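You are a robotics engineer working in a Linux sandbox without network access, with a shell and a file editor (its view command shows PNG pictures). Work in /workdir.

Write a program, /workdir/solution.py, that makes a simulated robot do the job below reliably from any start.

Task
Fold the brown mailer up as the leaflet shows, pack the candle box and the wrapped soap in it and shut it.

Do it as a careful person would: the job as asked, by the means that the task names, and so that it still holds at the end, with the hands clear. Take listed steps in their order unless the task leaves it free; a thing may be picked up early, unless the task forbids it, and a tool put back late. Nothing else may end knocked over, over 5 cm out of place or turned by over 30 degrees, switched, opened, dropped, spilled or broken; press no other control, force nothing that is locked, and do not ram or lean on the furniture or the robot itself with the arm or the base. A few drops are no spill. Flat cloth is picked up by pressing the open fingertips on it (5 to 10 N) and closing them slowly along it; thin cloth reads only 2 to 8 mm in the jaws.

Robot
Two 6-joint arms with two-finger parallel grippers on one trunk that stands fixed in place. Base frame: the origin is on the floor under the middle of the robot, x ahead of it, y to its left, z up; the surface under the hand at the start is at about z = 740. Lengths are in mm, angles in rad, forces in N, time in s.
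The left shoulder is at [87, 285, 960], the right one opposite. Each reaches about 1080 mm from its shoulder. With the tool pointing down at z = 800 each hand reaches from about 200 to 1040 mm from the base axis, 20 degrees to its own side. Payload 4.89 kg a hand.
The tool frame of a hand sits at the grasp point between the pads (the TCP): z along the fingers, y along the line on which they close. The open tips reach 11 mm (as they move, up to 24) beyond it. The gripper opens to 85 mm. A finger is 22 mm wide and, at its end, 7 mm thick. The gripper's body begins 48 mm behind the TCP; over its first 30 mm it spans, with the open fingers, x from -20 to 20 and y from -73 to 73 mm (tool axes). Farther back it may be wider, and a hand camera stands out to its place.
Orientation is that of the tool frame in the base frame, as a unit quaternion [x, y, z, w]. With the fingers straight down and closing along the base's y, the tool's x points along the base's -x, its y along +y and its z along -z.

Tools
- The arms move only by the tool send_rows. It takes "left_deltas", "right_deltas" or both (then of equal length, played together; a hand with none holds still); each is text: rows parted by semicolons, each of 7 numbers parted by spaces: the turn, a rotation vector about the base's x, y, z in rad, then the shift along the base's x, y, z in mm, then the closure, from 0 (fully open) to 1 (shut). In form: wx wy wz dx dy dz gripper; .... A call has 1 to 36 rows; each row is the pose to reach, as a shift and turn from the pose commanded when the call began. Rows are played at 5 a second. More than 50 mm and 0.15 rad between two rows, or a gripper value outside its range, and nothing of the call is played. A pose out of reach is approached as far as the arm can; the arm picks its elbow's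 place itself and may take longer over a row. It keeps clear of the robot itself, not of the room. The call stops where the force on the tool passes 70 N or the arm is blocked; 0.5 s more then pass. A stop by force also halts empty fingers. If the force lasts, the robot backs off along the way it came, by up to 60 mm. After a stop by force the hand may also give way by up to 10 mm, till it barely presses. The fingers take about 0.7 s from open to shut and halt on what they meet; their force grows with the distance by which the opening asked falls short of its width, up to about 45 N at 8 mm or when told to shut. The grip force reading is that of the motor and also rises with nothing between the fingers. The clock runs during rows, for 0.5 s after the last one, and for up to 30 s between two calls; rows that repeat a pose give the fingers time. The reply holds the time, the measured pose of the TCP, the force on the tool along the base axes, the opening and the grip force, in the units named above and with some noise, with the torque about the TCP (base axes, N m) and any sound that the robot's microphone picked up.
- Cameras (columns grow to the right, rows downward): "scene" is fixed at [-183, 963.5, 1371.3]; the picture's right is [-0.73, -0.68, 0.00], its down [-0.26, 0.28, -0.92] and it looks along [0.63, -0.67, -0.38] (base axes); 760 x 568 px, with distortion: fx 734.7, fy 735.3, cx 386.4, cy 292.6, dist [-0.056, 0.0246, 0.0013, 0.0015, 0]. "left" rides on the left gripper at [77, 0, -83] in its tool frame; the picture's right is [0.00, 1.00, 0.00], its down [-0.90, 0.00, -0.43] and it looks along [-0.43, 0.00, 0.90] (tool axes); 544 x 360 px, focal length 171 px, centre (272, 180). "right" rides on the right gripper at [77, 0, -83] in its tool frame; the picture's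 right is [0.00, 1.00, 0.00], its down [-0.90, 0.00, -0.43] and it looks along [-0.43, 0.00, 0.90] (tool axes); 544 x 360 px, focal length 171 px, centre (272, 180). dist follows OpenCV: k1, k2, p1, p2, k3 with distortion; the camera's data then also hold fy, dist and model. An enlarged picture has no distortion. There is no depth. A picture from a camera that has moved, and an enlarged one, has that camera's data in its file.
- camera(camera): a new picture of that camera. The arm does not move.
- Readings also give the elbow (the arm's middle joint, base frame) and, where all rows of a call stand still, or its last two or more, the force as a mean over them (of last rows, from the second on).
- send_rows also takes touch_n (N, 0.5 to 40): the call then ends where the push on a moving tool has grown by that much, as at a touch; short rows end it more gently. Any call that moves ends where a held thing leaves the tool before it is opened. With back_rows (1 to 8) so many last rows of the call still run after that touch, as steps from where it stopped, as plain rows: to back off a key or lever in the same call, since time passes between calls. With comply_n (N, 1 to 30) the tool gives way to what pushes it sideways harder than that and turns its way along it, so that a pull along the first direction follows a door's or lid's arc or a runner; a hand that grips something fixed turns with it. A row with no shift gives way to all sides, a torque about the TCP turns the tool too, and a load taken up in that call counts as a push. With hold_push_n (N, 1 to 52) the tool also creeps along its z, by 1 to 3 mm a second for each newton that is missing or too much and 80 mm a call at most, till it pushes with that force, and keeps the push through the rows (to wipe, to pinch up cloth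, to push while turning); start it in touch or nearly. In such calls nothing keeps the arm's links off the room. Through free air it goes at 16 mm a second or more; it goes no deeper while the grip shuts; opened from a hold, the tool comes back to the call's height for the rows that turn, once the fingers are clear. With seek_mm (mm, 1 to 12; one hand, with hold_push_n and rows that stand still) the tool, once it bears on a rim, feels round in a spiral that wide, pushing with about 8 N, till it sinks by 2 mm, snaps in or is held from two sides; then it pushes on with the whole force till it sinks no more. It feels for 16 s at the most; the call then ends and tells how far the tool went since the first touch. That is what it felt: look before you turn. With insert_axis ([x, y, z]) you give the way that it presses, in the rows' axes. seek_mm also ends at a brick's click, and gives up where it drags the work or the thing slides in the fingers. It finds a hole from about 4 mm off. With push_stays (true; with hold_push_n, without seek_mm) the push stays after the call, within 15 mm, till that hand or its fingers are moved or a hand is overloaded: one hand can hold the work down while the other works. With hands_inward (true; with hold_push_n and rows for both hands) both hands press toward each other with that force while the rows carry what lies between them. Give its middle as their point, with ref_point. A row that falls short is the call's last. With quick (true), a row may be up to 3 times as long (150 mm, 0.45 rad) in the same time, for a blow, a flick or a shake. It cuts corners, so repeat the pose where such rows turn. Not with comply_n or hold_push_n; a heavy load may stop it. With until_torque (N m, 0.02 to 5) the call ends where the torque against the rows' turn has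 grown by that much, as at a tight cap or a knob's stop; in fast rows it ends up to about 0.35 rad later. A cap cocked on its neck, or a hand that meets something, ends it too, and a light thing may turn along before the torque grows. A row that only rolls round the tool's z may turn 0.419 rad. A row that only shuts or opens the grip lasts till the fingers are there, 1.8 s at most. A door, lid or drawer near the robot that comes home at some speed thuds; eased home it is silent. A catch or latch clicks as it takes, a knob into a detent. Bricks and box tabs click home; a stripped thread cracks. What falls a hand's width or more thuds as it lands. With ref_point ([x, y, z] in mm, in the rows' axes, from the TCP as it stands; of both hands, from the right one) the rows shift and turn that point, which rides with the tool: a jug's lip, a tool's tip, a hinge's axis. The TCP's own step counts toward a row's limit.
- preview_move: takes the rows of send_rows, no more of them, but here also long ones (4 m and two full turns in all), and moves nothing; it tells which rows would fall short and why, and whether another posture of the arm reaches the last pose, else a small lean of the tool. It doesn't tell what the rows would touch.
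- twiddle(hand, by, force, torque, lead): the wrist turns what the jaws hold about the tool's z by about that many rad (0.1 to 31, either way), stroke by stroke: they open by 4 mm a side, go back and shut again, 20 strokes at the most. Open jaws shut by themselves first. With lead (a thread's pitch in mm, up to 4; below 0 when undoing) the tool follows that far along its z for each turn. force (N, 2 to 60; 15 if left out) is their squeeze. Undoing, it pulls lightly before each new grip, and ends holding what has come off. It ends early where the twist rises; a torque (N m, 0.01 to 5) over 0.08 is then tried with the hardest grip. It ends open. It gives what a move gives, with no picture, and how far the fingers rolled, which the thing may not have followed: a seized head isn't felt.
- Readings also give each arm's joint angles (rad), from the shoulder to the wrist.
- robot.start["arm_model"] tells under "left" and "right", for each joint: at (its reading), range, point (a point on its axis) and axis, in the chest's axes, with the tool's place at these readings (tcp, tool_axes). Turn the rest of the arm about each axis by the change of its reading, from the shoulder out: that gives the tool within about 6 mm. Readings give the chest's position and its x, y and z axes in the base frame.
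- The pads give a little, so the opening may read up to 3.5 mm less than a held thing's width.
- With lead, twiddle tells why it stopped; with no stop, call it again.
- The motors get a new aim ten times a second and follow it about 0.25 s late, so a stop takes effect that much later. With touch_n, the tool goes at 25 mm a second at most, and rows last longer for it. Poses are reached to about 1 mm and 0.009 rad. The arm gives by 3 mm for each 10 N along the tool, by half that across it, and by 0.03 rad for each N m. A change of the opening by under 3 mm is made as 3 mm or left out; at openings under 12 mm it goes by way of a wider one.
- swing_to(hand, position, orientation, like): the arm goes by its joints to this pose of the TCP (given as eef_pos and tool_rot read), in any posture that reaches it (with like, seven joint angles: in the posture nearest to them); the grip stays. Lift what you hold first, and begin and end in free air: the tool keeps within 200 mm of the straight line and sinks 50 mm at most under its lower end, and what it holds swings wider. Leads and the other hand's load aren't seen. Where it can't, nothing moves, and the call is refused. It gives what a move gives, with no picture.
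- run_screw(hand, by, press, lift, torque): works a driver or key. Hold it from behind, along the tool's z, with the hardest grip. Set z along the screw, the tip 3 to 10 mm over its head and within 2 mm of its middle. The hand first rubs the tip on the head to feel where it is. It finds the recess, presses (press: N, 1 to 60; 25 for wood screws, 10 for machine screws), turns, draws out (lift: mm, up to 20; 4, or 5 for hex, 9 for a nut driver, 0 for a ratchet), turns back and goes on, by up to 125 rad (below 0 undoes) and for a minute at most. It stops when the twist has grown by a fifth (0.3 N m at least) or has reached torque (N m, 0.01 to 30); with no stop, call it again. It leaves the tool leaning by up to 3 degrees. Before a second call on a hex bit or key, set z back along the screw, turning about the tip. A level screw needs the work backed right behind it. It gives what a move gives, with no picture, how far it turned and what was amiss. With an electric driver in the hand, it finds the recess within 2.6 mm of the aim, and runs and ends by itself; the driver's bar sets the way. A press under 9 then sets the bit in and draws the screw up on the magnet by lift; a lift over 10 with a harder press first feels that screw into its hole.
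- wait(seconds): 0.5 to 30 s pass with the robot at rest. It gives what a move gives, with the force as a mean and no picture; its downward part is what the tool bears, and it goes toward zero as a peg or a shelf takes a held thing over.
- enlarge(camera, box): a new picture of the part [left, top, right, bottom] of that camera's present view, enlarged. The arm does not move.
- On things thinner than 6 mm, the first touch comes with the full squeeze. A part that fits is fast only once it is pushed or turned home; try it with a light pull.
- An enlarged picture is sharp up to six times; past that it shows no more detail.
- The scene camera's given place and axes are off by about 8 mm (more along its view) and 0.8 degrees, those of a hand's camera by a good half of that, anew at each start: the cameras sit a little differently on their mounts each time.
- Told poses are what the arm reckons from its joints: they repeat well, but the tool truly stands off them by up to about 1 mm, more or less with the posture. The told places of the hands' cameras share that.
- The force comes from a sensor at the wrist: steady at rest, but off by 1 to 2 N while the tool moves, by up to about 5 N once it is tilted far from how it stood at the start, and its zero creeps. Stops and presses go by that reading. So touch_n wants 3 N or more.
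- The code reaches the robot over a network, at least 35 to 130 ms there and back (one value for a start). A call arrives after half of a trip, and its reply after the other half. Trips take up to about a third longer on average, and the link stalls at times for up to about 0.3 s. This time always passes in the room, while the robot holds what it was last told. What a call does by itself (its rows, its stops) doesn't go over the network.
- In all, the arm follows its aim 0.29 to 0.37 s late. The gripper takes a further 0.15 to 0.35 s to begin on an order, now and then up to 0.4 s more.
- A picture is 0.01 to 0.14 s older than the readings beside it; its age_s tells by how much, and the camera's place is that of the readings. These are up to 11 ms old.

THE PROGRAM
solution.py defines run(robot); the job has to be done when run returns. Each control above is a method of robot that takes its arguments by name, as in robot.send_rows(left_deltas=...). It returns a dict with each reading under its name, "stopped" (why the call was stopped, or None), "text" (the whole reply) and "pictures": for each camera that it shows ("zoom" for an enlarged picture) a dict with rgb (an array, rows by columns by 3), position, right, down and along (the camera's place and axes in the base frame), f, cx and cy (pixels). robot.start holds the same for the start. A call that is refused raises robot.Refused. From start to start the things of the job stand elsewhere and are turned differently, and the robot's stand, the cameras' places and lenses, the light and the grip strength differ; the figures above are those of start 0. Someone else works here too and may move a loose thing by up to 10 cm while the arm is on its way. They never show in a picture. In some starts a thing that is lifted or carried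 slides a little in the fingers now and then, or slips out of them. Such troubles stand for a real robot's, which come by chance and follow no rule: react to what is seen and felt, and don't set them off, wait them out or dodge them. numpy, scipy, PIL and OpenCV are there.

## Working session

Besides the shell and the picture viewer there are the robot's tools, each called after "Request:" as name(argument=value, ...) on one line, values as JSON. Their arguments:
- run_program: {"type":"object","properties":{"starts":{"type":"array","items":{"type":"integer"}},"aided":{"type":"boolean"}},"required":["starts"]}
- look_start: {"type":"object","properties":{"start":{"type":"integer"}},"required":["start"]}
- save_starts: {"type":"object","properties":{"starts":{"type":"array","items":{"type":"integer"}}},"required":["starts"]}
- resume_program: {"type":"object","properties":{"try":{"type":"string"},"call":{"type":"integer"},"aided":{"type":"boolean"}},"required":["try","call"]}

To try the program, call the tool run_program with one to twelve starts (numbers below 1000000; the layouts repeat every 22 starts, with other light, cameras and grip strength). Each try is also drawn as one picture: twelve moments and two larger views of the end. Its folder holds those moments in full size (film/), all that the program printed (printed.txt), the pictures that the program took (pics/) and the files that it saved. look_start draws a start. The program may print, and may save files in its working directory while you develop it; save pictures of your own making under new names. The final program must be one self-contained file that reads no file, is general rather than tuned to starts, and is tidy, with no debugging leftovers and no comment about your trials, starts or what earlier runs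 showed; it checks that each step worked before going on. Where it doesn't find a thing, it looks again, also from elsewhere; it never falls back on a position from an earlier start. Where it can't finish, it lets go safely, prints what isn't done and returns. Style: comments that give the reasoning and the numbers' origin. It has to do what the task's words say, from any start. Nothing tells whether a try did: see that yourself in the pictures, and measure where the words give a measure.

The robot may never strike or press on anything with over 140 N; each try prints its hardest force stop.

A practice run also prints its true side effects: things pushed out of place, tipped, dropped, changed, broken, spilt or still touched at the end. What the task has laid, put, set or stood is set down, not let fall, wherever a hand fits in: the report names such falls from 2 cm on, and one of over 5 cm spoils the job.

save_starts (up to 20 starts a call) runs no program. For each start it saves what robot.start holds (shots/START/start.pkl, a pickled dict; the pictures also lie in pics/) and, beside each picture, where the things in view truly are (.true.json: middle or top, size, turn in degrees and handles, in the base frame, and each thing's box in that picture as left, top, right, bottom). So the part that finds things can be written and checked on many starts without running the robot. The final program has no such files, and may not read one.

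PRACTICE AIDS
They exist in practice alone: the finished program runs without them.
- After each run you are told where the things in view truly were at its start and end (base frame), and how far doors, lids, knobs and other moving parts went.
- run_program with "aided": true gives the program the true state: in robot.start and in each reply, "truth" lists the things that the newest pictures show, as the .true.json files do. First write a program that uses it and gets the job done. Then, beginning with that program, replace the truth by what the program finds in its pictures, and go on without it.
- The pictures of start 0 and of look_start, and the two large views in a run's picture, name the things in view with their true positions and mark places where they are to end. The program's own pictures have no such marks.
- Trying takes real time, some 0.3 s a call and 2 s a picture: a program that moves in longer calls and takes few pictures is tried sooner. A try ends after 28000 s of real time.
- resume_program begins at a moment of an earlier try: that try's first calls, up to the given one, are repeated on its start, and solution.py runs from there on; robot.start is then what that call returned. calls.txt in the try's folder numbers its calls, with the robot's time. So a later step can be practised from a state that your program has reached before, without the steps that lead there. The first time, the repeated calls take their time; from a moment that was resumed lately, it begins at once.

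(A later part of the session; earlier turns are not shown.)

```bash
cd /workdir && for s in 3 9; do echo "== $s"; sed -n '/STEP 8/,$p' runs/054_start$s/log.txt | grep -E 'grip_front:5|crease_side|LOOK' | cut -c3-170 | head -17;  sed -n '/STEP 7/,/STEP 8/p' runs/054_start$s/log.txt | grep LOOK | tail -1; done; echo; grep -h -A2 "crease_side:6" runs/054_start{1,4}/log.txt | cut -c3-150;  sed -n '/STEP 3/,/STEP 4/p' runs/054_start8/log.txt | cut -c3-200
```

```text
== 3
grip_front:5 #237 l[-46 -62 38] F[-0 -3 7] w3 g45 (-0) d[1 -0 0] 
LOOK look 681.6 0.6 -89.8 err 0.6 0.6 0.2 F=89/90 L=-0/-1 Rbe=89/90 Lbe=80/79 Rfe=90/90 Lfe=80/58 B=88/88 Ro=93/90 Rt=85/92 Ri=85/87
grip_front:5 #246 r[45 -62 38] F[-2 -1 7] w3 g45 (1) d[1 -1 -0] 
crease_side:6 #247 r[49 -61 43] F[-2 -1 3] w3 g45 | l[-226 -8 31] F[-0 -2 1] w85 g0 d[2 0 -0] 
crease_side:8 #248 l[-196 -9 31] F[-0 -2 0] w85 g0 (4) d[2 0 -0] 
crease_side:9 #249 r[45 -62 38] F[1 0 6] w3 g45 (0) d[1 0 -0] Li=2 Lt=2 Lo=4
crease_side:10 #250 l[-152 -8 115] F[-0 -2 0] w85 g0 (4) d[-0 0 -0] Lt=11
crease_side:11 #251 l[-51 -8 80] F[0 -1 1] w75 g0 (5) d[-0 0 -0] 
crease_side:12 #252 l[-161 -8 103] F[-0 -2 0] w75 g0 (6) d[-0 0 -0] 
LOOK look 678.4 2.2 -89.0 err 1.4 0.2 0.0 F=84/91 L=0/-1 Rbe=89/90 Lbe=80/79 Rfe=90/90 Lfe=80/76 B=88/88 Ro=93/90 Rt=85/92 Ri=85/87 Lo=-0/0 Lt=95/11 Li=85/-1
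grip_front:5 #266 r[45 -62 38] F[0 0 5] w3 g44 (0) d[0 -0 -0] 
crease_side:6 #267 r[49 -62 43] F[-2 0 4] w3 g44 | l[-226 -8 31] F[-0 -2 1] w85 g0 d[1 -0 -0] 
crease_side:8 #268 l[-196 -8 31] F[-0 -2 1] w85 g0 (3) d[1 -0 -0] 
crease_side:9 #269 r[45 -62 38] F[1 1 5] w3 g45 (1) d[1 -0 -0] 
crease_side:10 #270 l[-151 -8 115] F[-0 -2 0] w85 g0 (4) d[0 1 -0] F=90 Lt=13
crease_side:11 #271 l[-51 -8 80] F[-0 -1 1] w75 g0 (7) d[0 -0 -0] 
crease_side:12 #272 l[-161 -8 103] F[-0 -2 0] w75 g0 (6) d[0 -0 -0] 
  LOOK look 706.2 3.8 -89.0 err 0.2 0.8 -0.0 F=88/87 L=-1/-1 Rbe=89/90 Lbe=82/79 Rfe=90/90 Lfe=80/58 B=88/92 Ro=93/90 Rt=85/92 Ri=85/87
== 9
grip_front:5 #212 r[45 -62 38] F[-1 -1 5] w3 g43 (0) d[1 -0 -0] 
crease_side:6 #213 r[49 -62 43] F[0 -1 4] w3 g43 | l[-226 -8 30] F[-1 1 1] w85 g0 d[2 -0 -0] 
crease_side:8 #214 l[-196 -8 30] F[-1 -0 0] w85 g0 (4) d[2 -0 -0] 
crease_side:9 #215 r[45 -62 38] F[-2 -0 5] w3 g43 (-0) d[1 -0 -0] Li=2 Lt=2 Lo=4
crease_side:10 #216 l[-151 -8 115] F[-1 0 -0] w85 g0 (6) d[1 -0 -0] Lt=12
crease_side:11 #217 l[-50 -8 80] F[-1 0 0] w75 g0 (7) d[1 -0 -0] 
crease_side:12 #218 l[-161 -8 104] F[-0 0 0] w75 g0 (7) d[1 -0 -0] 
LOOK look 699.3 -8.0 -91.6 err 0.3 1.0 0.4 F=89/90 L=1/-0 Rbe=90/90 Lbe=89/84 Rfe=90/90 Lfe=89/85 B=87/88 Ro=91/90 Rt=101/92 Ri=85/88 Lo=-0/0 Lt=29/12 Li=-20/-1
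grip_front:5 #232 r[45 -61 38] F[-1 -1 6] w3 g43 (0) d[0 -0 1] 
crease_side:6 #233 r[49 -62 43] F[-1 0 3] w3 g43 | l[-226 -8 30] F[-1 0 0] w85 g0 d[1 -1 1] 
crease_side:8 #234 l[-196 -8 30] F[-1 1 0] w85 g0 (2) d[1 -1 1] 
crease_side:9 #235 r[45 -62 38] F[1 -0 4] w3 g44 (0) d[2 -0 -0] 
crease_side:10 #236 l[-152 -8 115] F[-2 0 0] w85 g1 (6) d[1 -0 -0] Li=7 Lt=29 Lo=31
crease_side:11 #237 l[-51 -8 82] F[-2 -1 5] w76 g2 (5) d[2 -0 -0] Lt=53 Lo=90 Lfe=90 Lbe=90
crease_side:12 #238 l[-161 -8 104] F[-0 1 0] w75 g0 (3) d[2 -0 -0] Lt=24 Lo=46 Lfe=87 Lbe=87
LOOK look 700.3 -8.7 -91.6 err 0.3 0.3 0.4 F=89/90 L=1/-0 Rbe=90/90 Lbe=90/90 Rfe=90/90 Lfe=90/90 B=89/88 Ro=91/90 Rt=101/92 Ri=85/88 Lo=93/90 Lt=85/95 Li=85/85
LOOK look 698.8 -8.8 -91.4 err 0.8 0.2 0.6 F=89/89 L=-1/-2 Rbe=90/90 Lbe=90/90 Rfe=90/90 Lfe=90/90 B=88/89 Ro=91/90 Rt=102/92 Ri=85/88 Lo=93/90 Lt=85/94 Li=85/86
  LOOK look 699.2 -8.2 -91.6 err 0.2 -0.2 0.4 F=87/87 L=-0/-0 Rbe=90/90 Lbe=87/84 Rfe=90/90 Lfe=89/66 B=88/88 Ro=91/90 Rt=100/92 Ri=85/88

crease_side:6 #179 l[-48 -62 50] F[-2 0 1] w3 g43 | r[226 -8 30] F[-1 -0 -0] w85 g0 d[-2 -1 -0] F=87 Lo=4
crease_side:8 #180 r[196 -8 30] F[-0 -1 0] w85 g0 (1) d[-3 -0 -0] 
crease_side:9 #181 l[-45 -61 39] F[-1 -1 9] w3 g43 (-0) d[-2 -0 1] Ri=2 Rt=2 F=90 Ro=4

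crease_side:6 #211 r[49 -61 43] F[-1 -1 4] w3 g43 | l[-226 -8 30] F[-1 1 1] w85 g0 d[0 1 0] 
crease_side:8 #212 l[-196 -8 30] F[-2 1 1] w85 g0 (4) d[0 1 0] 
crease_side:9 #213 r[45 -62 38] F[2 -1 4] w3 g43 (1) d[0 -0 0] Li=2 Lt=2 Lo=5

crease_side:6 #146 l[-48 -62 50] F[-0 2 -0] w3 g38 | r[226 -7 31] F[-0 -1 -0] w85 g0 d[-3 -0 0] F=87 Lo=4
crease_side:8 #147 r[196 -7 31] F[0 -1 -0] w85 g0 (-0) d[-3 -0 0] 
crease_side:9 #148 l[-45 -61 39] F[-4 0 6] w3 g38 (-1) d[-3 1 0] Rt=2 F=90 Ro=4

crease_side:6 #178 r[49 -61 44] F[-1 -1 3] w3 g38 | l[-226 -8 31] F[-1 1 0] w85 g0 d[0 -1 0] 
crease_side:8 #179 l[-196 -8 31] F[-2 2 0] w85 g0 (3) d[0 -1 0] 
crease_side:9 #180 r[45 -61 38] F[-1 -2 4] w3 g38 (-0) d[0 0 0] Li=2 Lt=2 Lo=5
EP 3 fold the front wall from call 38 t=68
hold_down:1 #39 r[62 15 11] F[0 -1 0] w50 g0 (-1) d[1 -1 0] 
bear_down:1 #40 r[62 15 8] F[-0 -6 32] w51 g8 (-0) d[1 -1 0] 
fold_front:6 #41 l[-46 -84 14] F[1 -0 1] w85 g0 (32) d[1 -1 0] 
fold_front:7 #42 l[-46 -63 62] F[-1 -4 -2] w85 g0 (32) d[1 -0 0] F=47
fold_front:8 #43 l[-45 -83 33] F[-2 -4 8] w3 g48 (31) d[1 1 -1] F=54
let_up:1 #45 r[62 16 28] F[1 -1 -0] w50 g0 (2) d[1 3 0] 
let_up:2 #46 r[62 15 129] F[0 -1 -0] w50 g0 (2) d[1 3 0] 
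fold_front:12 #47 r[290 -30 210] F[0 -0 -0] w85 g0 (3) d[-0 3 0] 
    >> left hand out of reach, approached as far as the arm can: row 23 (row 23: joint 3 at its end (1 is at the shoulder); short by 5.0 mm and 0.07 rad)
fold_front:13 #48 l[-46 -35 26] F[2 8 14] w3 g48 (0) d[-1 -4 0] F=141 Lfe=-7 Rfe=-7
    >> left hand out of reach, approached as far as the arm can: row 1 (row 1: joint 3 at its end (1 is at the shoulder); short by 7.0 mm and 0.07 rad)
fold_front:14 #49 l[-46 -37 26] F[2 8 14] w3 g48 (-0) d[-2 -6 0] Lfe=-11 Rfe=-11
let_go:2 #50 l[-46 -34 28] F[1 1 0] w40 g1 (-0) d[-1 4 0] F=118
    >> left hand out of reach, approached as far as the arm can: row 1 (row 1: joint 3 at its end (1 is at the shoulder); short by 39.0 mm and 0.017 rad)
let_go:3 #51 l[-46 -34 28] F[1 1 0] w40 g1 (0) d[-1 4 0] 
OUBLE Trying to fold the front wall: a pose is out of reach.
retreat:10 #52 l[-46 -34 28] F[1 1 0] w40 g1 (-0) d[-1 4 0] 
    >> left hand out of reach, approached as far as the arm can: row 1 (row 1: joint 3 at its end (1 is at the shoulder); short by 12.0 mm and 0.0 rad)
retreat:11 #53 l[-46 -34 29] F[1 1 0] w40 g1 (-0) d[-2 8 -1] F=115
look:4 #54 r[290 -30 210] F[1 -1 0] w85 g0 | l[-290 -29 210] F[1 0 -1] w85 g0 d[-8 18 -3] F=78
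LOOK look 708.1 16.5 -95.9 err 1.1 0.5 0.1 F=78/78
EP 4 fold the back wall from call 56 t=109
```

```bash
cd /workdir && ls && wc -l dev/*.py solution.py && cat mk.sh lg.sh && cat dev/stages.py
```

```text
dev
lg.sh
mk.sh
old
pics
runs
shots
solution.py
start0
tmp
    91 dev/bot.py
    26 dev/chk.py
    18 dev/e1.py
    24 dev/e10.py
    24 dev/e2.py
    26 dev/e3.py
    24 dev/e4.py
    23 dev/e5.py
    29 dev/e6.py
    32 dev/e7.py
    37 dev/e8.py
    22 dev/e9.py
    81 dev/hooks.py
    59 dev/kin.py
    66 dev/lib0.py
   116 dev/looks.py
     4 dev/m.py
   152 dev/model.py
    96 dev/sight.py
   546 dev/stages.py
  1086 solution.py
  2582 total
cd /workdir; cat dev/model.py dev/sight.py dev/bot.py dev/looks.py dev/stages.py dev/hooks.py dev/m.py > solution.py; python3 -c "import solution" && rm -f log.txt
# usage: lg.sh [n last runs | run number] [grep pattern]
cd /workdir; n=${1:-1}
if [ $n -gt 20 ]; then ds=$(ls -d runs/$(printf %03d $n)_*); else ds=$(ls -d runs/* | sort -t/ -k2 -n | tail -$n); fi
for d in $ds; do echo "== $d"; grep -E "${2:-.}" $d/log.txt | cut -c1-220; tail -n 4 $d/printed.txt; done


def grasp_frame(place):
    """The hand for a good, and the good's place with the yaw that keeps the wrist mid-range."""
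    side = 1 if place[1] < 0 else -1
    easy = -90 - side * 45
    return side, np.array([place[0], place[1], easy + wrapped(place[2] - easy, 180)])


def shoulder(side):
    return np.array([60.0, -side * 420])


def grasp(name, side, place, width):
    home = turn(UP, -place[2])[:2, :2] @ (shoulder(side) - place[:2])
    way = unit(home) * [16, 1]
    lean = way * max(np.linalg.norm(home) - 905, 0) / 4.5 / (way @ unit(home))
    lean = np.clip(lean, (-28, -9), (28, 9))
    rot = cv2.Rodrigues(np.radians([-lean[1], lean[0], 0]))[0] @ aim(side, 0, 0, 0)
    return tips_at([0, 0, max(GOODS[name][2] - 11, 3 + abs(rot[2, :2]) @ [11, 47])], rot, width)


def take(job, name):
    """Grip a good across its width; returns the hand and the grip in the good's frame."""
    for _ in range(4):
        side, place = grasp_frame(job.goods[name])
        job.go({side: [grasp(name, side, place, 85).moved(UP * 120)]}, hold=1, place=place)
        seen = find_good([job.view(side)], name)
        job.goods[name] = seek_good(job, name) if seen is None else seen
        if seen is None or np.linalg.norm(seen[:2] - place[:2]) > 30:
            continue
        job.goods[name] = place = np.array([*seen[:2], place[2] + wrapped(seen[2] - place[2], 180)])
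        grip = grasp(name, side, place, GOODS[name][1] - 2)
        wide = grasp(name, side, place, 80)
        job.go({side: [wide.moved(UP * 22)]}, step=30, place=place)
        if not job.go({side: [wide]}, step=5, place=place, touch_n=5):
            job.go({side: [grasp(name, side, place, grip.width + 6)] * 3 + [grip]}, hold=4, place=place)
            if job.holds(side, name):
                job.load = side, name, grip
                return side, grip
        job.go({side: [wide.moved(UP * 10)]}, hold=3, place=place)
    raise Trouble(f'no grip on the {name}')


def set_down(job, side, grip, place):
    job.load = None
    job.go({side: [grip]}, step=4, hold=1, place=place, touch_n=4)
    pose = job.at(side, place).moved(width=grip.width + 8)
    job.go({side: [pose]}, hold=3, place=place)
    job.go({side: [pose.moved(UP * 100)]}, step=15, place=place)


def slides(place, edge):
    """Places through which the blank is slid to the table's edge, at most 60 degrees of turn for each touch-down."""
    twist = wrapped(-90 - place[2])
    count = int(abs(twist) / 60) + 1
    return [np.array([edge + (72 if k == count else 120), 0, place[2] + twist * k / count]) for k in range(1, count + 1)]


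def clear_the_way(job):
    cell = 5
    cells = np.stack(np.meshgrid(np.arange(0, 1200, cell), np.arange(-800, 800, cell), TABLE), axis=-1)[:, :, 0]

    def covered(solids, places):
        image = np.zeros(cells.shape[:2], np.uint8)
        for place in places:
            for solid in solids:
                corners = np.rint((placed(solid, place) - cells[0, 0])[:, :2] / cell).astype(np.int32)
                cv2.fillConvexPoly(image, cv2.convexHull(corners), 1)
        return image > 0

    stops = [job.place] + slides(job.place, job.edge)
    needed = covered(mailer_solids({}), [p for a, b in zip(stops, stops[1:]) for p in np.linspace(a, b, 15)])
    needed |= abs(cells[..., 1]) < 330
    bare = np.any([view.shows(view.masks['table'], cells) for view in job.views], axis=0)
    for name, (length, width, height) in GOODS.items():
        side, place = grasp_frame(job.goods[name])
        if not (covered([cuboid(length + 30, width + 30, height)], [place]) & needed).any():
            continue
        room = cv2.distanceTransform((bare & ~needed).astype(np.uint8), cv2.DIST_L2, 5) * cell
        reach = np.linalg.norm(cells[..., :2] - shoulder(side), axis=-1)
        merit = np.minimum(room, length / 2 + 30) - 0.03 * np.linalg.norm(cells[..., :2] - place[:2], axis=-1)
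        merit[(reach > 850) | (side * cells[..., 1] > 0)] = -np.inf
        move_good(job, name, cells[np.unravel_index(merit.argmax(), merit.shape)][:2])


def move_good(job, name, target):
    side, grip = take(job, name)
    place = np.array([*target, job.goods[name][2]])
    job.go({side: [grip.moved(UP * 25)]}, step=10, place=job.goods[name])
    job.go({side: [grip.moved(UP * 25), grip.moved(UP * 10)]}, step=25, place=place)
    set_down(job, side, grip, place)
    job.goods[name] = place


def aligned(job):
    return abs(job.place[0] - job.edge - 74) < 11 and abs(job.place[1]) < 30 and abs(wrapped(job.place[2] + 90)) < 4


PRESS_SPOTS = np.array([(x, y, 0) for x, y in mirrored([(60, -100), (135, -88), (140, 0), (208, 0), (135, 88), (120, 185), (50, 268)])])


def slide_blank(job):
    start, end = job.place, slides(job.place, job.edge)[0]
    way = np.linspace(start, end, 12)
    tracks = np.array([placed(PRESS_SPOTS, place)[:, :2] for place in way])
    fit = {s: ((tracks[..., 0] > job.edge + 20) & (np.linalg.norm(tracks - shoulder(s), axis=-1) < 970)).all(axis=0)
           for s in HAND}
    apart = (tracks[:, :, None, 1] - tracks[:, None, :, 1]).min(axis=0) * np.outer(fit[-1], fit[1])
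    if apart.max() < 130:
        raise Trouble('the hands cannot both get on the blank')
    spots = dict(zip((-1, 1), PRESS_SPOTS[list(np.unravel_index(apart.argmax(), apart.shape))]))
    across = turn(UP, -90 - (start[2] + end[2]) / 2)
    tips = {s: press_pose(s, 0, 0, 0, 18, -50).moved(spots[s], across) for s in HAND}
    job.go({s: [tips[s].moved(UP * 110)] for s in HAND})
    job.go({s: [tips[s].moved(UP * 30)] for s in HAND}, step=30)
    job.go({s: [tips[s].moved(UP * -5)] for s in HAND}, step=6, hold=2)
    job.go({s: [tips[s].moved((x, y, -5), turn(UP, yaw)) for x, y, yaw in way] for s in HAND},
           step=15, hold=1, place=(0, 0, 0))
    job.place = end
    job.go({s: [tips[s].moved(UP * 15), tips[s].moved(UP * 60)] for s in HAND}, step=10)


def press_pose(side, x, y, width, lean=5, toward=-90, camera=-90):
    pose = tips_at([side * x, y, 3], aim(side, lean, toward, camera), width)
    return pose.moved(UP * 11 * abs(pose.rot[2, 0]))


def hold_down(job, side, pose, height=90):
    job.go({side: [pose.moved(UP * height), pose.moved(UP * 12), pose.moved(UP * 3)]})
    bear_down(job, side, pose)


def bear_down(job, side, pose):
    job.go({side: [pose]}, hold=9, hold_push_n=32, push_stays=True, insert_axis=[0, 0, -1])
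    if job.push(side) < 20 or abs(job.height(side) - pose.tip()[2]) > 8:
        raise Trouble('the holding hand has missed the card')


def check_pinch(job, side):
    if not 1.2 < job.read(side, 'grip_width') < 7:
        raise Trouble('the fingers have missed the card')


def let_up(job, side, height=100):
    job.go({side: [job.at(side).moved(UP * 20)]}, step=8)
    job.go({side: [job.at(side).moved(UP * height)]})


def pinch_front(angle, width, radius=33, off=0):
    rot, _ = folded('front', {'front': angle})
    return tips_at(spot('front', {'front': angle}, -45, -61.5 - radius, 1.5 + off), axes(rot[:, 1], [-1, 0, 0]), width)


def fold_front(job):
    align(job)
    hold_down(job, 1, press_pose(1, 62, 15, 50, 30, 0, 0))
    rot = aim(-1, 35, -90, 0)
    under = lambda y, z: tips_at([-45, y, z], rot, 85, -UP)
    lifted = lambda a: tips_at(spot('front', {'front': a}, -45, -124, 0) + 12 * rot[:, 2], rot, 85, -UP)
    job.go({-1: [under(-150, 60), under(-145, 0), under(-130, -12), under(-118, -11)]})
    job.go({-1: [lifted(a) for a in (5, 10, 20, 30, 40, 50)]}, step=8)
    job.go({-1: [pinch_front(55, w, 34 + w * 13 / 85, w / 2 - 1.5) for w in (85, 70, 55, 40, 25, 12)]
            + [pinch_front(55, 0, 34)]}, step=8, hold=4)
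    check_pinch(job, -1)
    let_up(job, 1)
    job.go({1: [standby(1)]})
    job.go({-1: [pinch_front(a, 0) for a in np.linspace(55, 146, 12)]}, step=8, hold=2)
    job.go({-1: [pinch_front(a, 0) for a in np.linspace(146, 80, 8)]}, step=8)
    let_go(job, -1)


def let_go(job, side):
    pose = job.at(side)
    job.go({side: [pose.moved(width=40)]}, hold=3)
    job.go({side: [pose.backed(90, 40)]})


def grip_front(job, side):
    pose = lambda y, w: tips_at([side * 45, y, 38], aim(side, 25, 0, 0), w)
    job.go({side: [pose(-66, 60).backed(100), pose(-66, 60)]})
    job.go({side: [pose(-62, 0)]}, hold=5)
    check_pinch(job, side)
    job.go({side: [pose(-61.5, 0).moved(-2 * UP)]}, hold=1)


def under_tuck(angle, width=85):
    x = np.interp(angle, (7, 40), (68, 58))
    off = np.interp(angle, (7, 40, 60, 90, 112), (18, 26, 21, 11, 12))
    return tips_at(spot('lid', {'back': angle}, x, 267, -off), aim(1, 52, 0, -90), width, -UP)


def on_back(angle, y=112):
    rot = aim(1, np.interp(y, (112, 267), (40, 50)), np.interp(y, (112, 190, 267), (25, 25, 5)), 180)
    point = spot('lid', {'back': angle}, np.interp(y, (112, 267), (30, 60)), y, 0)
    return rod_at(point, -folded('back', {'back': angle})[0][:, 2], rot)


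def raise_lid(job):
    grip_front(job, -1)
    grip = job.at(-1)
    start = under_tuck(6.8)
    job.go({-1: [grip.moved(rot=turn((0, -1, 0), 10), about=(-241, 0, 0))],
            1: [start.moved((70, 15, 100)), start.moved((55, 15, 0))]}, step=30)
    job.go({1: [start.moved((25, 0, 0)), start]}, step=15)
    job.go({-1: [grip]}, step=8)
    let_go(job, -1)
    hold_down(job, -1, press_pose(-1, 50, -18, 70, 0))
    job.go({1: [under_tuck(a) for a in np.linspace(8, 98, 12)]}, step=20, hold=1)
    job.go({1: [under_tuck(a) for a in np.linspace(98, 42, 6)]}, step=20)
    let_up(job, -1)


def fold_back(job):
    angle = job.angles.get('back', 0)
    if angle < 25:
        raise_lid(job)
        angle = 42
    else:
        job.go({1: [under_tuck(angle).moved((80, 0, 0)), under_tuck(angle)]}, step=30)
    hold_down(job, -1, press_pose(-1, 205, 0, 85, 25, 0, 0))
    job.go({1: [under_tuck(a) for a in np.linspace(angle, 105, 8)] + [under_tuck(108, 0)]}, step=20, hold=1)
    job.go({1: [on_back(112, 267)]}, step=20)
    job.go({1: [on_back(a, y) for a, y in np.linspace((112, 267), (122, 112), 4)]}, step=12, hold=1)
    job.go({1: [on_back(a) for a in np.linspace(122, 158, 7)]}, step=5, hold=3)
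    job.go({1: [on_back(a) for a in np.linspace(158, 115, 5)]
            + [on_back(115).moved((40, 70, 10)), on_back(115).moved((190, 70, 100))]}, step=20)
    let_up(job, -1)
    job.angles.update({'lid': 0, **{('back ear', s): -6 for s in HAND}, **{('front ear', s): -4 for s in HAND}})


def centre(job):
    wanted = np.array([min(job.edge + 170, 680), 0, -90])
    if np.linalg.norm(job.place[:2] - wanted[:2]) < 25 and abs(wrapped(job.place[2] - wanted[2])) < 8:
        return
    grip_front(job, -1)
    grip = job.at(-1)
    job.place = wanted
    job.go({-1: [grip]}, step=15, hold=1)
    let_go(job, -1)
    look(job, {})


EAR_AIMS = {'back': ((0, 45, 25), (45, 45, 0), (90, 40, -20), (130, 30, -45), (165, 22, -70)),
            'front': ((0, 40, -30), (45, 40, -20), (90, 40, 0), (130, 30, 20), (165, 20, 50))}


def on_ear(side, wall, angle, gap=0):
    panel, way = (wall + ' ear', side), 1 if wall == 'back' else -1
    angles = {wall: np.interp(angle, (-30, 0, 90, 150), (80, 88, 86, 70)), panel: angle}
    keys = np.array(EAR_AIMS[wall])
    lean, toward = (np.interp(angle, keys[:, 0], keys[:, k]) for k in (1, 2))
    return rod_at(spot(panel, angles, side * 147, way * 82, -gap), -folded(panel, angles)[0][:, 2], aim(side, lean, toward, -90))


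def fold_ears(job, side):
    centre(job)
    hold_down(job, -side, press_pose(-side, 45, -8, 60, 0))
    for wall in ('back', 'front'):
        start = on_ear(side, wall, -25, 10)
        job.go({side: [start.backed(30).moved(UP * 80), start.backed(30), start]})
        job.go({side: [on_ear(side, wall, a) for a in np.linspace(-25, 165, 16)]}, step=10, hold=1)
        job.go({side: [on_ear(side, wall, a) for a in np.linspace(165, 65, 7)] + [on_ear(side, wall, 65).backed(110)]}, step=20)
    let_up(job, -side)


def on_side(side, outer, top, inner, radius, lean, finger, gap=0, y=-8):
    angles = {('outer', side): outer, ('top', side): top, ('inner', side): inner}
    point, normal = spot(('inner', side), angles, side * (178 + radius), y, -gap), -folded(('inner', side), angles)[0][:, 2]
    width = 75 if finger > 0 else 65 if outer < 80 else (117 - side * point[0]) / np.cos(np.radians(lean))
    return finger_at(point, normal, aim(side, lean, 0, -90), width, [finger * side, 0, 0])


CREASE = ((55, 0, 0, 46, 35), (70, 0, 0, 35, 35), (88, 0, 0, 16, 33), (90, 20, 4, 16, 28), (90, 45, 6, 16, 18), (90, 66, 8, 16, 10))
ROLL = ((48, 35, 0, 42, 40), (62, 55, 0, 42, 38), (75, 65, 0, 42, 35), (85, 78, 4, 40, 30), (86, 88, 10, 38, 20), (87, 90, 24, 37, 10), (88, 90, 40, 38, 3), (89, 90, 55, 42, 0), (90, 90, 70, 49, 0))


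def crease_side(job, side, pivot):
    grip = job.at(-side)
    rot = aim(side, 35, 0, -90)
    lifted = lambda a: tips_at(spot(('inner', side), {('outer', side): a}, side * 238.5, -8, 0) + 12 * rot[:, 2], rot, 85, -UP)
    start = lifted(7)
    tilt = np.degrees(34 / (238 + pivot))
    job.go({-side: [grip.moved(rot=turn((0, -side, 0), tilt), about=(-side * pivot, 0, 0))],
            side: [start.moved((side * 30, 0, 100)), start.moved((side * 30, 0, 0))]}, step=30)
    job.go({side: [start]}, step=10)
    job.go({-side: [grip]}, step=6)
    job.go({side: [lifted(a) for a in np.linspace(7, 50, 7)]}, step=12)
    job.go({side: [on_side(side, *k, 1) for k in CREASE]}, step=5, hold=2)
    job.go({side: [on_side(side, *k, 1) for k in ((90, 35, 0, 16, 20), (70, 35, 0, 25, 30), (45, 35, 0, 35, 35))]
            + [on_side(side, 45, 35, 0, 35, 35, 1, 30)]}, step=10)


def on_ears(side, angle, gap=0):
    x, y, z = spot(('back ear', side), {'back': angle, ('back ear', side): 82}, side * 152, 111)
    return tips_at([x, 0, z + gap], aim(side, 0, 0, 0), 2 * y - 7)


def press_ears(job, side):
    job.go({side: [job.at(side).moved(width=40)]}, hold=3)
    job.go({side: [job.at(side).backed(70), on_ears(side, 62, 40), on_ears(side, 62, 6)]})
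    job.go({side: [on_ears(side, a, -1) for a in np.linspace(62, 91, 8)]}, step=3, hold=2)
    job.go({side: [job.at(side)]}, hold=6, hold_push_n=12, push_stays=True)
    if job.height(side) < 42:
        raise Trouble('the fingers have missed the ears')


def raise_side(job, side):
    if job.angles.get(('inner', side), 0) < 35:
        start = on_side(side, *ROLL[0], -1, 20)
        job.go({side: [start.moved((0, 0, 30)), start] + [on_side(side, *k, -1) for k in ROLL[:4]]}, step=8)
    else:
        beside = lambda x, z: tips_at([side * x, -8, z], aim(side, 35, 0, -90), 55, -UP)
        job.go({side: [beside(175, 100), beside(175, 45), beside(115, 45)]}, step=8)


def palm_on(side, x, height, width, lean=38):
    rot = aim(side, lean, -90, -90)
    return Pose([side * x, -17, height] - rot @ [11, 0, -50], rot, width)


def squeeze(job, side, pose):
    job.go({side: [pose(13), pose(0)]}, step=1.5, hold=4)
    if not 6 < job.read(side, 'grip_width') < 16:
        raise Trouble('the double wall is not between the fingers')
    job.go({side: [pose(24)]}, hold=3)


def latch(job, side):
    swung = lambda height, angle: palm_on(side, 105, height, 24).moved(rot=turn((0, -side, 0), angle), about=(side * 105, -17, height))
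    upright = lambda width: tips_at([side * 104.9, -8, 20], aim(side, 0, 0, -90), width)
    job.clicked = False
    job.go({side: [upright(30).moved((-side * 8, 0, 0))]}, step=3)
    squeeze(job, side, upright)
    job.go({side: [swung(71, 0)]}, step=6)
    squeeze(job, side, partial(palm_on, side, 104.9, 71))
    job.go({side: [swung(64, 0)] + [swung(64, a) for a in np.linspace(2, 12, 6)]}, step=2, hold=1)
    for force in (35, 48, 56, 62, 64, 64):
        try:
            job.go({side: [job.at(side).moved(-UP * 0.42 * (force - job.push(side)))]}, step=2, hold=8)
        except Trouble:
            pass
        if job.clicked and force > 35:
            break
    job.go({side: [swung(72, 0)]}, step=6)
    job.go({side: [palm_on(side, 105, 72, 40).backed(80)]})
    if not job.clicked:
        raise Trouble('the tabs have not clicked home')


def fold_side(job, side):
    centre(job)
    grip_front(job, -side)
    if job.angles.get(('outer', side), 0) < 25:
        crease_side(job, side, 241 if side == 1 else 110)
    if side == 1:
        press_ears(job, -side)
    raise_side(job, side)
    if side == 1:
        job.go({-side: [job.at(-side).moved(UP * 4.5)]}, hold=1)
    job.go({side: [on_side(side, *k, -1) for k in ROLL[4:]]}, step=5, hold=1)
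    latch(job, side)
    if side == 1:
        let_up(job, -side)
    else:
        let_go(job, -side)
    job.angles.update({'front': 89.5, 'back': 89.5, ('front ear', side): 89.5, ('back ear', side): 89.5})


STACK = {'candle box': (3, -4), 'soap': (21, -6)}


def lies_inside(job, side, name):
    place = find_good([job.view(side)], name, STACK[name][0])
    if place is None:
        return False
    corners = (placed(cuboid(*GOODS[name]), place) - [*job.place[:2], 0]) @ turn(UP, job.place[2])
    return (abs(corners[:, :2]) < (108, 68)).all()


def pack(job, name):
    floor, y = STACK[name]
    centre(job)
    side, grip = take(job, name)
    job.go({side: [grip.moved(UP * 40)]}, step=15, place=job.goods[name])
    job.go({side: [grip.moved((side * x, y, z)) for x, z in ((270, 40), (200, 80), (0, 80), (0, floor + 15))]}, step=20)
    set_down(job, side, grip.moved((0, y, floor + 3)), job.place)
    inside = lies_inside(job, side, name)
    job.go({side: [job.at(side).moved((side * 190, -10, 20))]})
    if not inside:
        raise Trouble(f'the {name} does not lie in the mailer')


def hold_rim(job, side):
    pose = tips_at([side * 113, -18, 64], aim(side, 30, 0, 0), 60)
    job.go({side: [pose.backed(70), pose.backed(5)]})
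    bear_down(job, side, pose)


def leave_rim(job, side):
    job.go({side: [job.at(side).moved(UP * 20)]}, step=8)
    job.go({side: [job.at(side).backed(70)]})


WING_AIMS = ((0, 40, 40), (45, 45, 20), (90, 48, -10), (130, 42, -45), (165, 32, -75))


def on_wing(side, angle, gap=0):
    angles = {'back': 90, 'lid': np.interp(angle, (0, 20, 90, 165), (0, 8, 0, -9)), ('wing', side): angle}
    keys = np.array(WING_AIMS)
    lean, toward = (np.interp(angle, keys[:, 0], keys[:, k]) for k in (1, 2))
    return rod_at(spot(('wing', side), angles, side * 137, 180, -gap), -folded(('wing', side), angles)[0][:, 2], aim(side, lean, toward, -90))


def fold_wing(job, side):
    centre(job)
    hold_rim(job, -side)
    start = on_wing(side, -5, 12)
    job.go({side: [start.moved((side * 70, 20, 70)), start.moved((side * 10, 15, 10)), start]})
    job.go({side: [on_wing(side, a) for a in np.linspace(-5, 168, 15)]}, step=10, hold=2)
    job.go({side: [on_wing(side, a) for a in np.linspace(165, 65, 7)] + [on_wing(side, 65).backed(80)]}, step=20)
    leave_rim(job, -side)


def pinch_tuck(lid, tuck, width=0):
    angles = {'back': 90, 'lid': lid, 'tuck': tuck}
    rot, _ = folded('tuck', angles)
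    return tips_at(spot('tuck', angles, 20, 244.1 + 17), axes(-rot[:, 1], [1, 0, 0]), width)


def crease_tuck(job):
    hold_rim(job, -1)
    keys = ((job.angles['lid'], job.angles.get('tuck', 0)), (-14, 30), (-14, 94), (56, 10), (28, 40))
    start = pinch_tuck(*keys[0], 50)
    job.go({1: [start.backed(55).moved((120, -20, 0)), start.backed(55), start]})
    job.go({1: [pinch_tuck(*keys[0])]}, hold=5)
    check_pinch(job, 1)
    for a, b in zip(keys, keys[1:]):
        job.go({1: [pinch_tuck(*k) for k in np.linspace(a, b, 9)]}, hold=1)
    job.go({1: [pinch_tuck(*keys[-1], 40)]}, hold=3)
    job.go({1: [pinch_tuck(*keys[-1], 40).backed(60), pinch_tuck(*keys[-1], 40).backed(60).moved((150, 0, 0))]})
    leave_rim(job, -1)


def astride(lid, tuck, radius, width=54):
    angles = {'back': 90, 'lid': lid, 'tuck': tuck}
    rot, shift = folded('lid', angles)
    point = spot('tuck', angles, 15, 244.1 + radius, 0)
    slope = np.arcsin((point - shift) @ rot[:, 2] / width)
    chord = np.cos(slope) * rot[:, 1] + np.sin(slope) * rot[:, 2]
    return tips_at(point, axes(np.cross([1, 0, 0], chord), [1, 0, 0]), width, chord)


def on_lid(angle, radius):
    return finger_at(spot('lid', {'back': 90, 'lid': angle}, 15, 124.3 + radius, 0), -folded('lid', {'back': 90, 'lid': angle})[0][:, 2],
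                     aim(1, 0, 0, 0), 54, [0, 1, 0])


def shut(job):
    hold_rim(job, -1)
    lid, tuck = job.angles['lid'], job.angles['tuck']
    if lid < 58:
        keys = np.linspace((lid + 2, tuck + 4, 40), (lid + 10, 122, 33), 6)
        start = astride(*keys[0])
        job.go({1: [start.moved((120, -20, 70)), start.moved(UP * 50), start.moved(UP * 15)]})
        job.go({1: [astride(*k) for k in keys]}, step=6, hold=1)
        job.go({1: [astride(*k) for k in np.linspace(keys[-1], (62, 122, 32), 4)]}, step=6, hold=1)
        job.go({1: [astride(*k) for k in ((67, 117, 31), (72, 111, 27), (76, 106, 22))]}, step=5, hold=1)
    else:
        job.go({1: [on_lid(lid, 85).moved(UP * 80)]})
    job.go({1: [on_lid(77, 85), on_lid(84, 103)]}, step=5)
    job.go({1: [on_lid(91, 103)]}, step=2, hold=3)
    job.go({1: [on_lid(91, 103).moved(UP * 70)]}, step=10)
    leave_rim(job, -1)


def align(job):
    for _ in range(6):
        clear_the_way(job)
        if aligned(job):
            return
        slide_blank(job)
        look(job, {})
    raise Trouble('the blank does not come to the edge')


def retreat(job):
    if job.load:
        side, name, grip = job.load
        job.go({side: [job.at(side).moved(UP * max(0, 100 - job.height(side)))]}, step=20)
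        job.go({side: [grip.moved(UP * 90), grip.moved(UP * 10)]}, step=20, place=job.goods[name])
        set_down(job, side, grip, job.goods[name])
    for side in HAND:
        if job.height(side) < 205:
            pose = job.at(side).moved(width=max(job.told[side].width, 40))
            try:
                job.go({side: [pose]}, hold=3)
                job.go({side: [pose.backed(70), pose.backed(70).moved(UP * 60)]}, step=15)
            except Trouble:
                pass


class Step(NamedTuple):
    words: str
    action: Callable
    creases: dict = {}
    by_feel: bool = False


def side_creases(side):
    return {('outer', side): 89.6, ('top', side): 93.7, ('inner', side): 85.7}


STEPS = [
    Step('find the things', survey),
    Step('slide the blank to the edge', align),
    Step('calibrate the cameras', calibrate),
    Step('fold the front wall', fold_front, {'front': 76}),
    Step('fold the back wall', fold_back, {'back': 74}),
    *(Step(f'fold the {HAND[s]} ears', partial(fold_ears, side=s), {('back ear', s): 85, ('front ear', s): 85}) for s in HAND),
    *(Step(f'roll and latch the {HAND[s]} wall', partial(fold_side, side=s), side_creases(s), True) for s in HAND),
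    *(Step(f'pack the {name}', partial(pack, name=name)) for name in GOODS),
    *(Step(f'fold the {HAND[s]} wing', partial(fold_wing, side=s), {('wing', s): 90}) for s in (-1, 1)),
    Step('crease the tuck flap', crease_tuck, {'lid': 27, 'tuck': 40}),
    Step('shut the lid', shut, {'lid': 90, 'tuck': 90}),
]


TRIES = 3


def carry_out(job, step):
    for _ in range(TRIES):
        smooth = True
        try:
            step.action(job)
        except Trouble as trouble:
            print(f'Trying to {step.words}: {trouble}.')
            smooth = False
            retreat(job)
        if step.action not in (survey, align, calibrate) or not smooth:
            look(job, step.creases)
        in_shape = all(job.angles[hinge] > angle - 15 for hinge, angle in step.creases.items())
        if in_shape and (smooth or step.creases and not step.by_feel):
            return
    raise Trouble('every try has failed')
```

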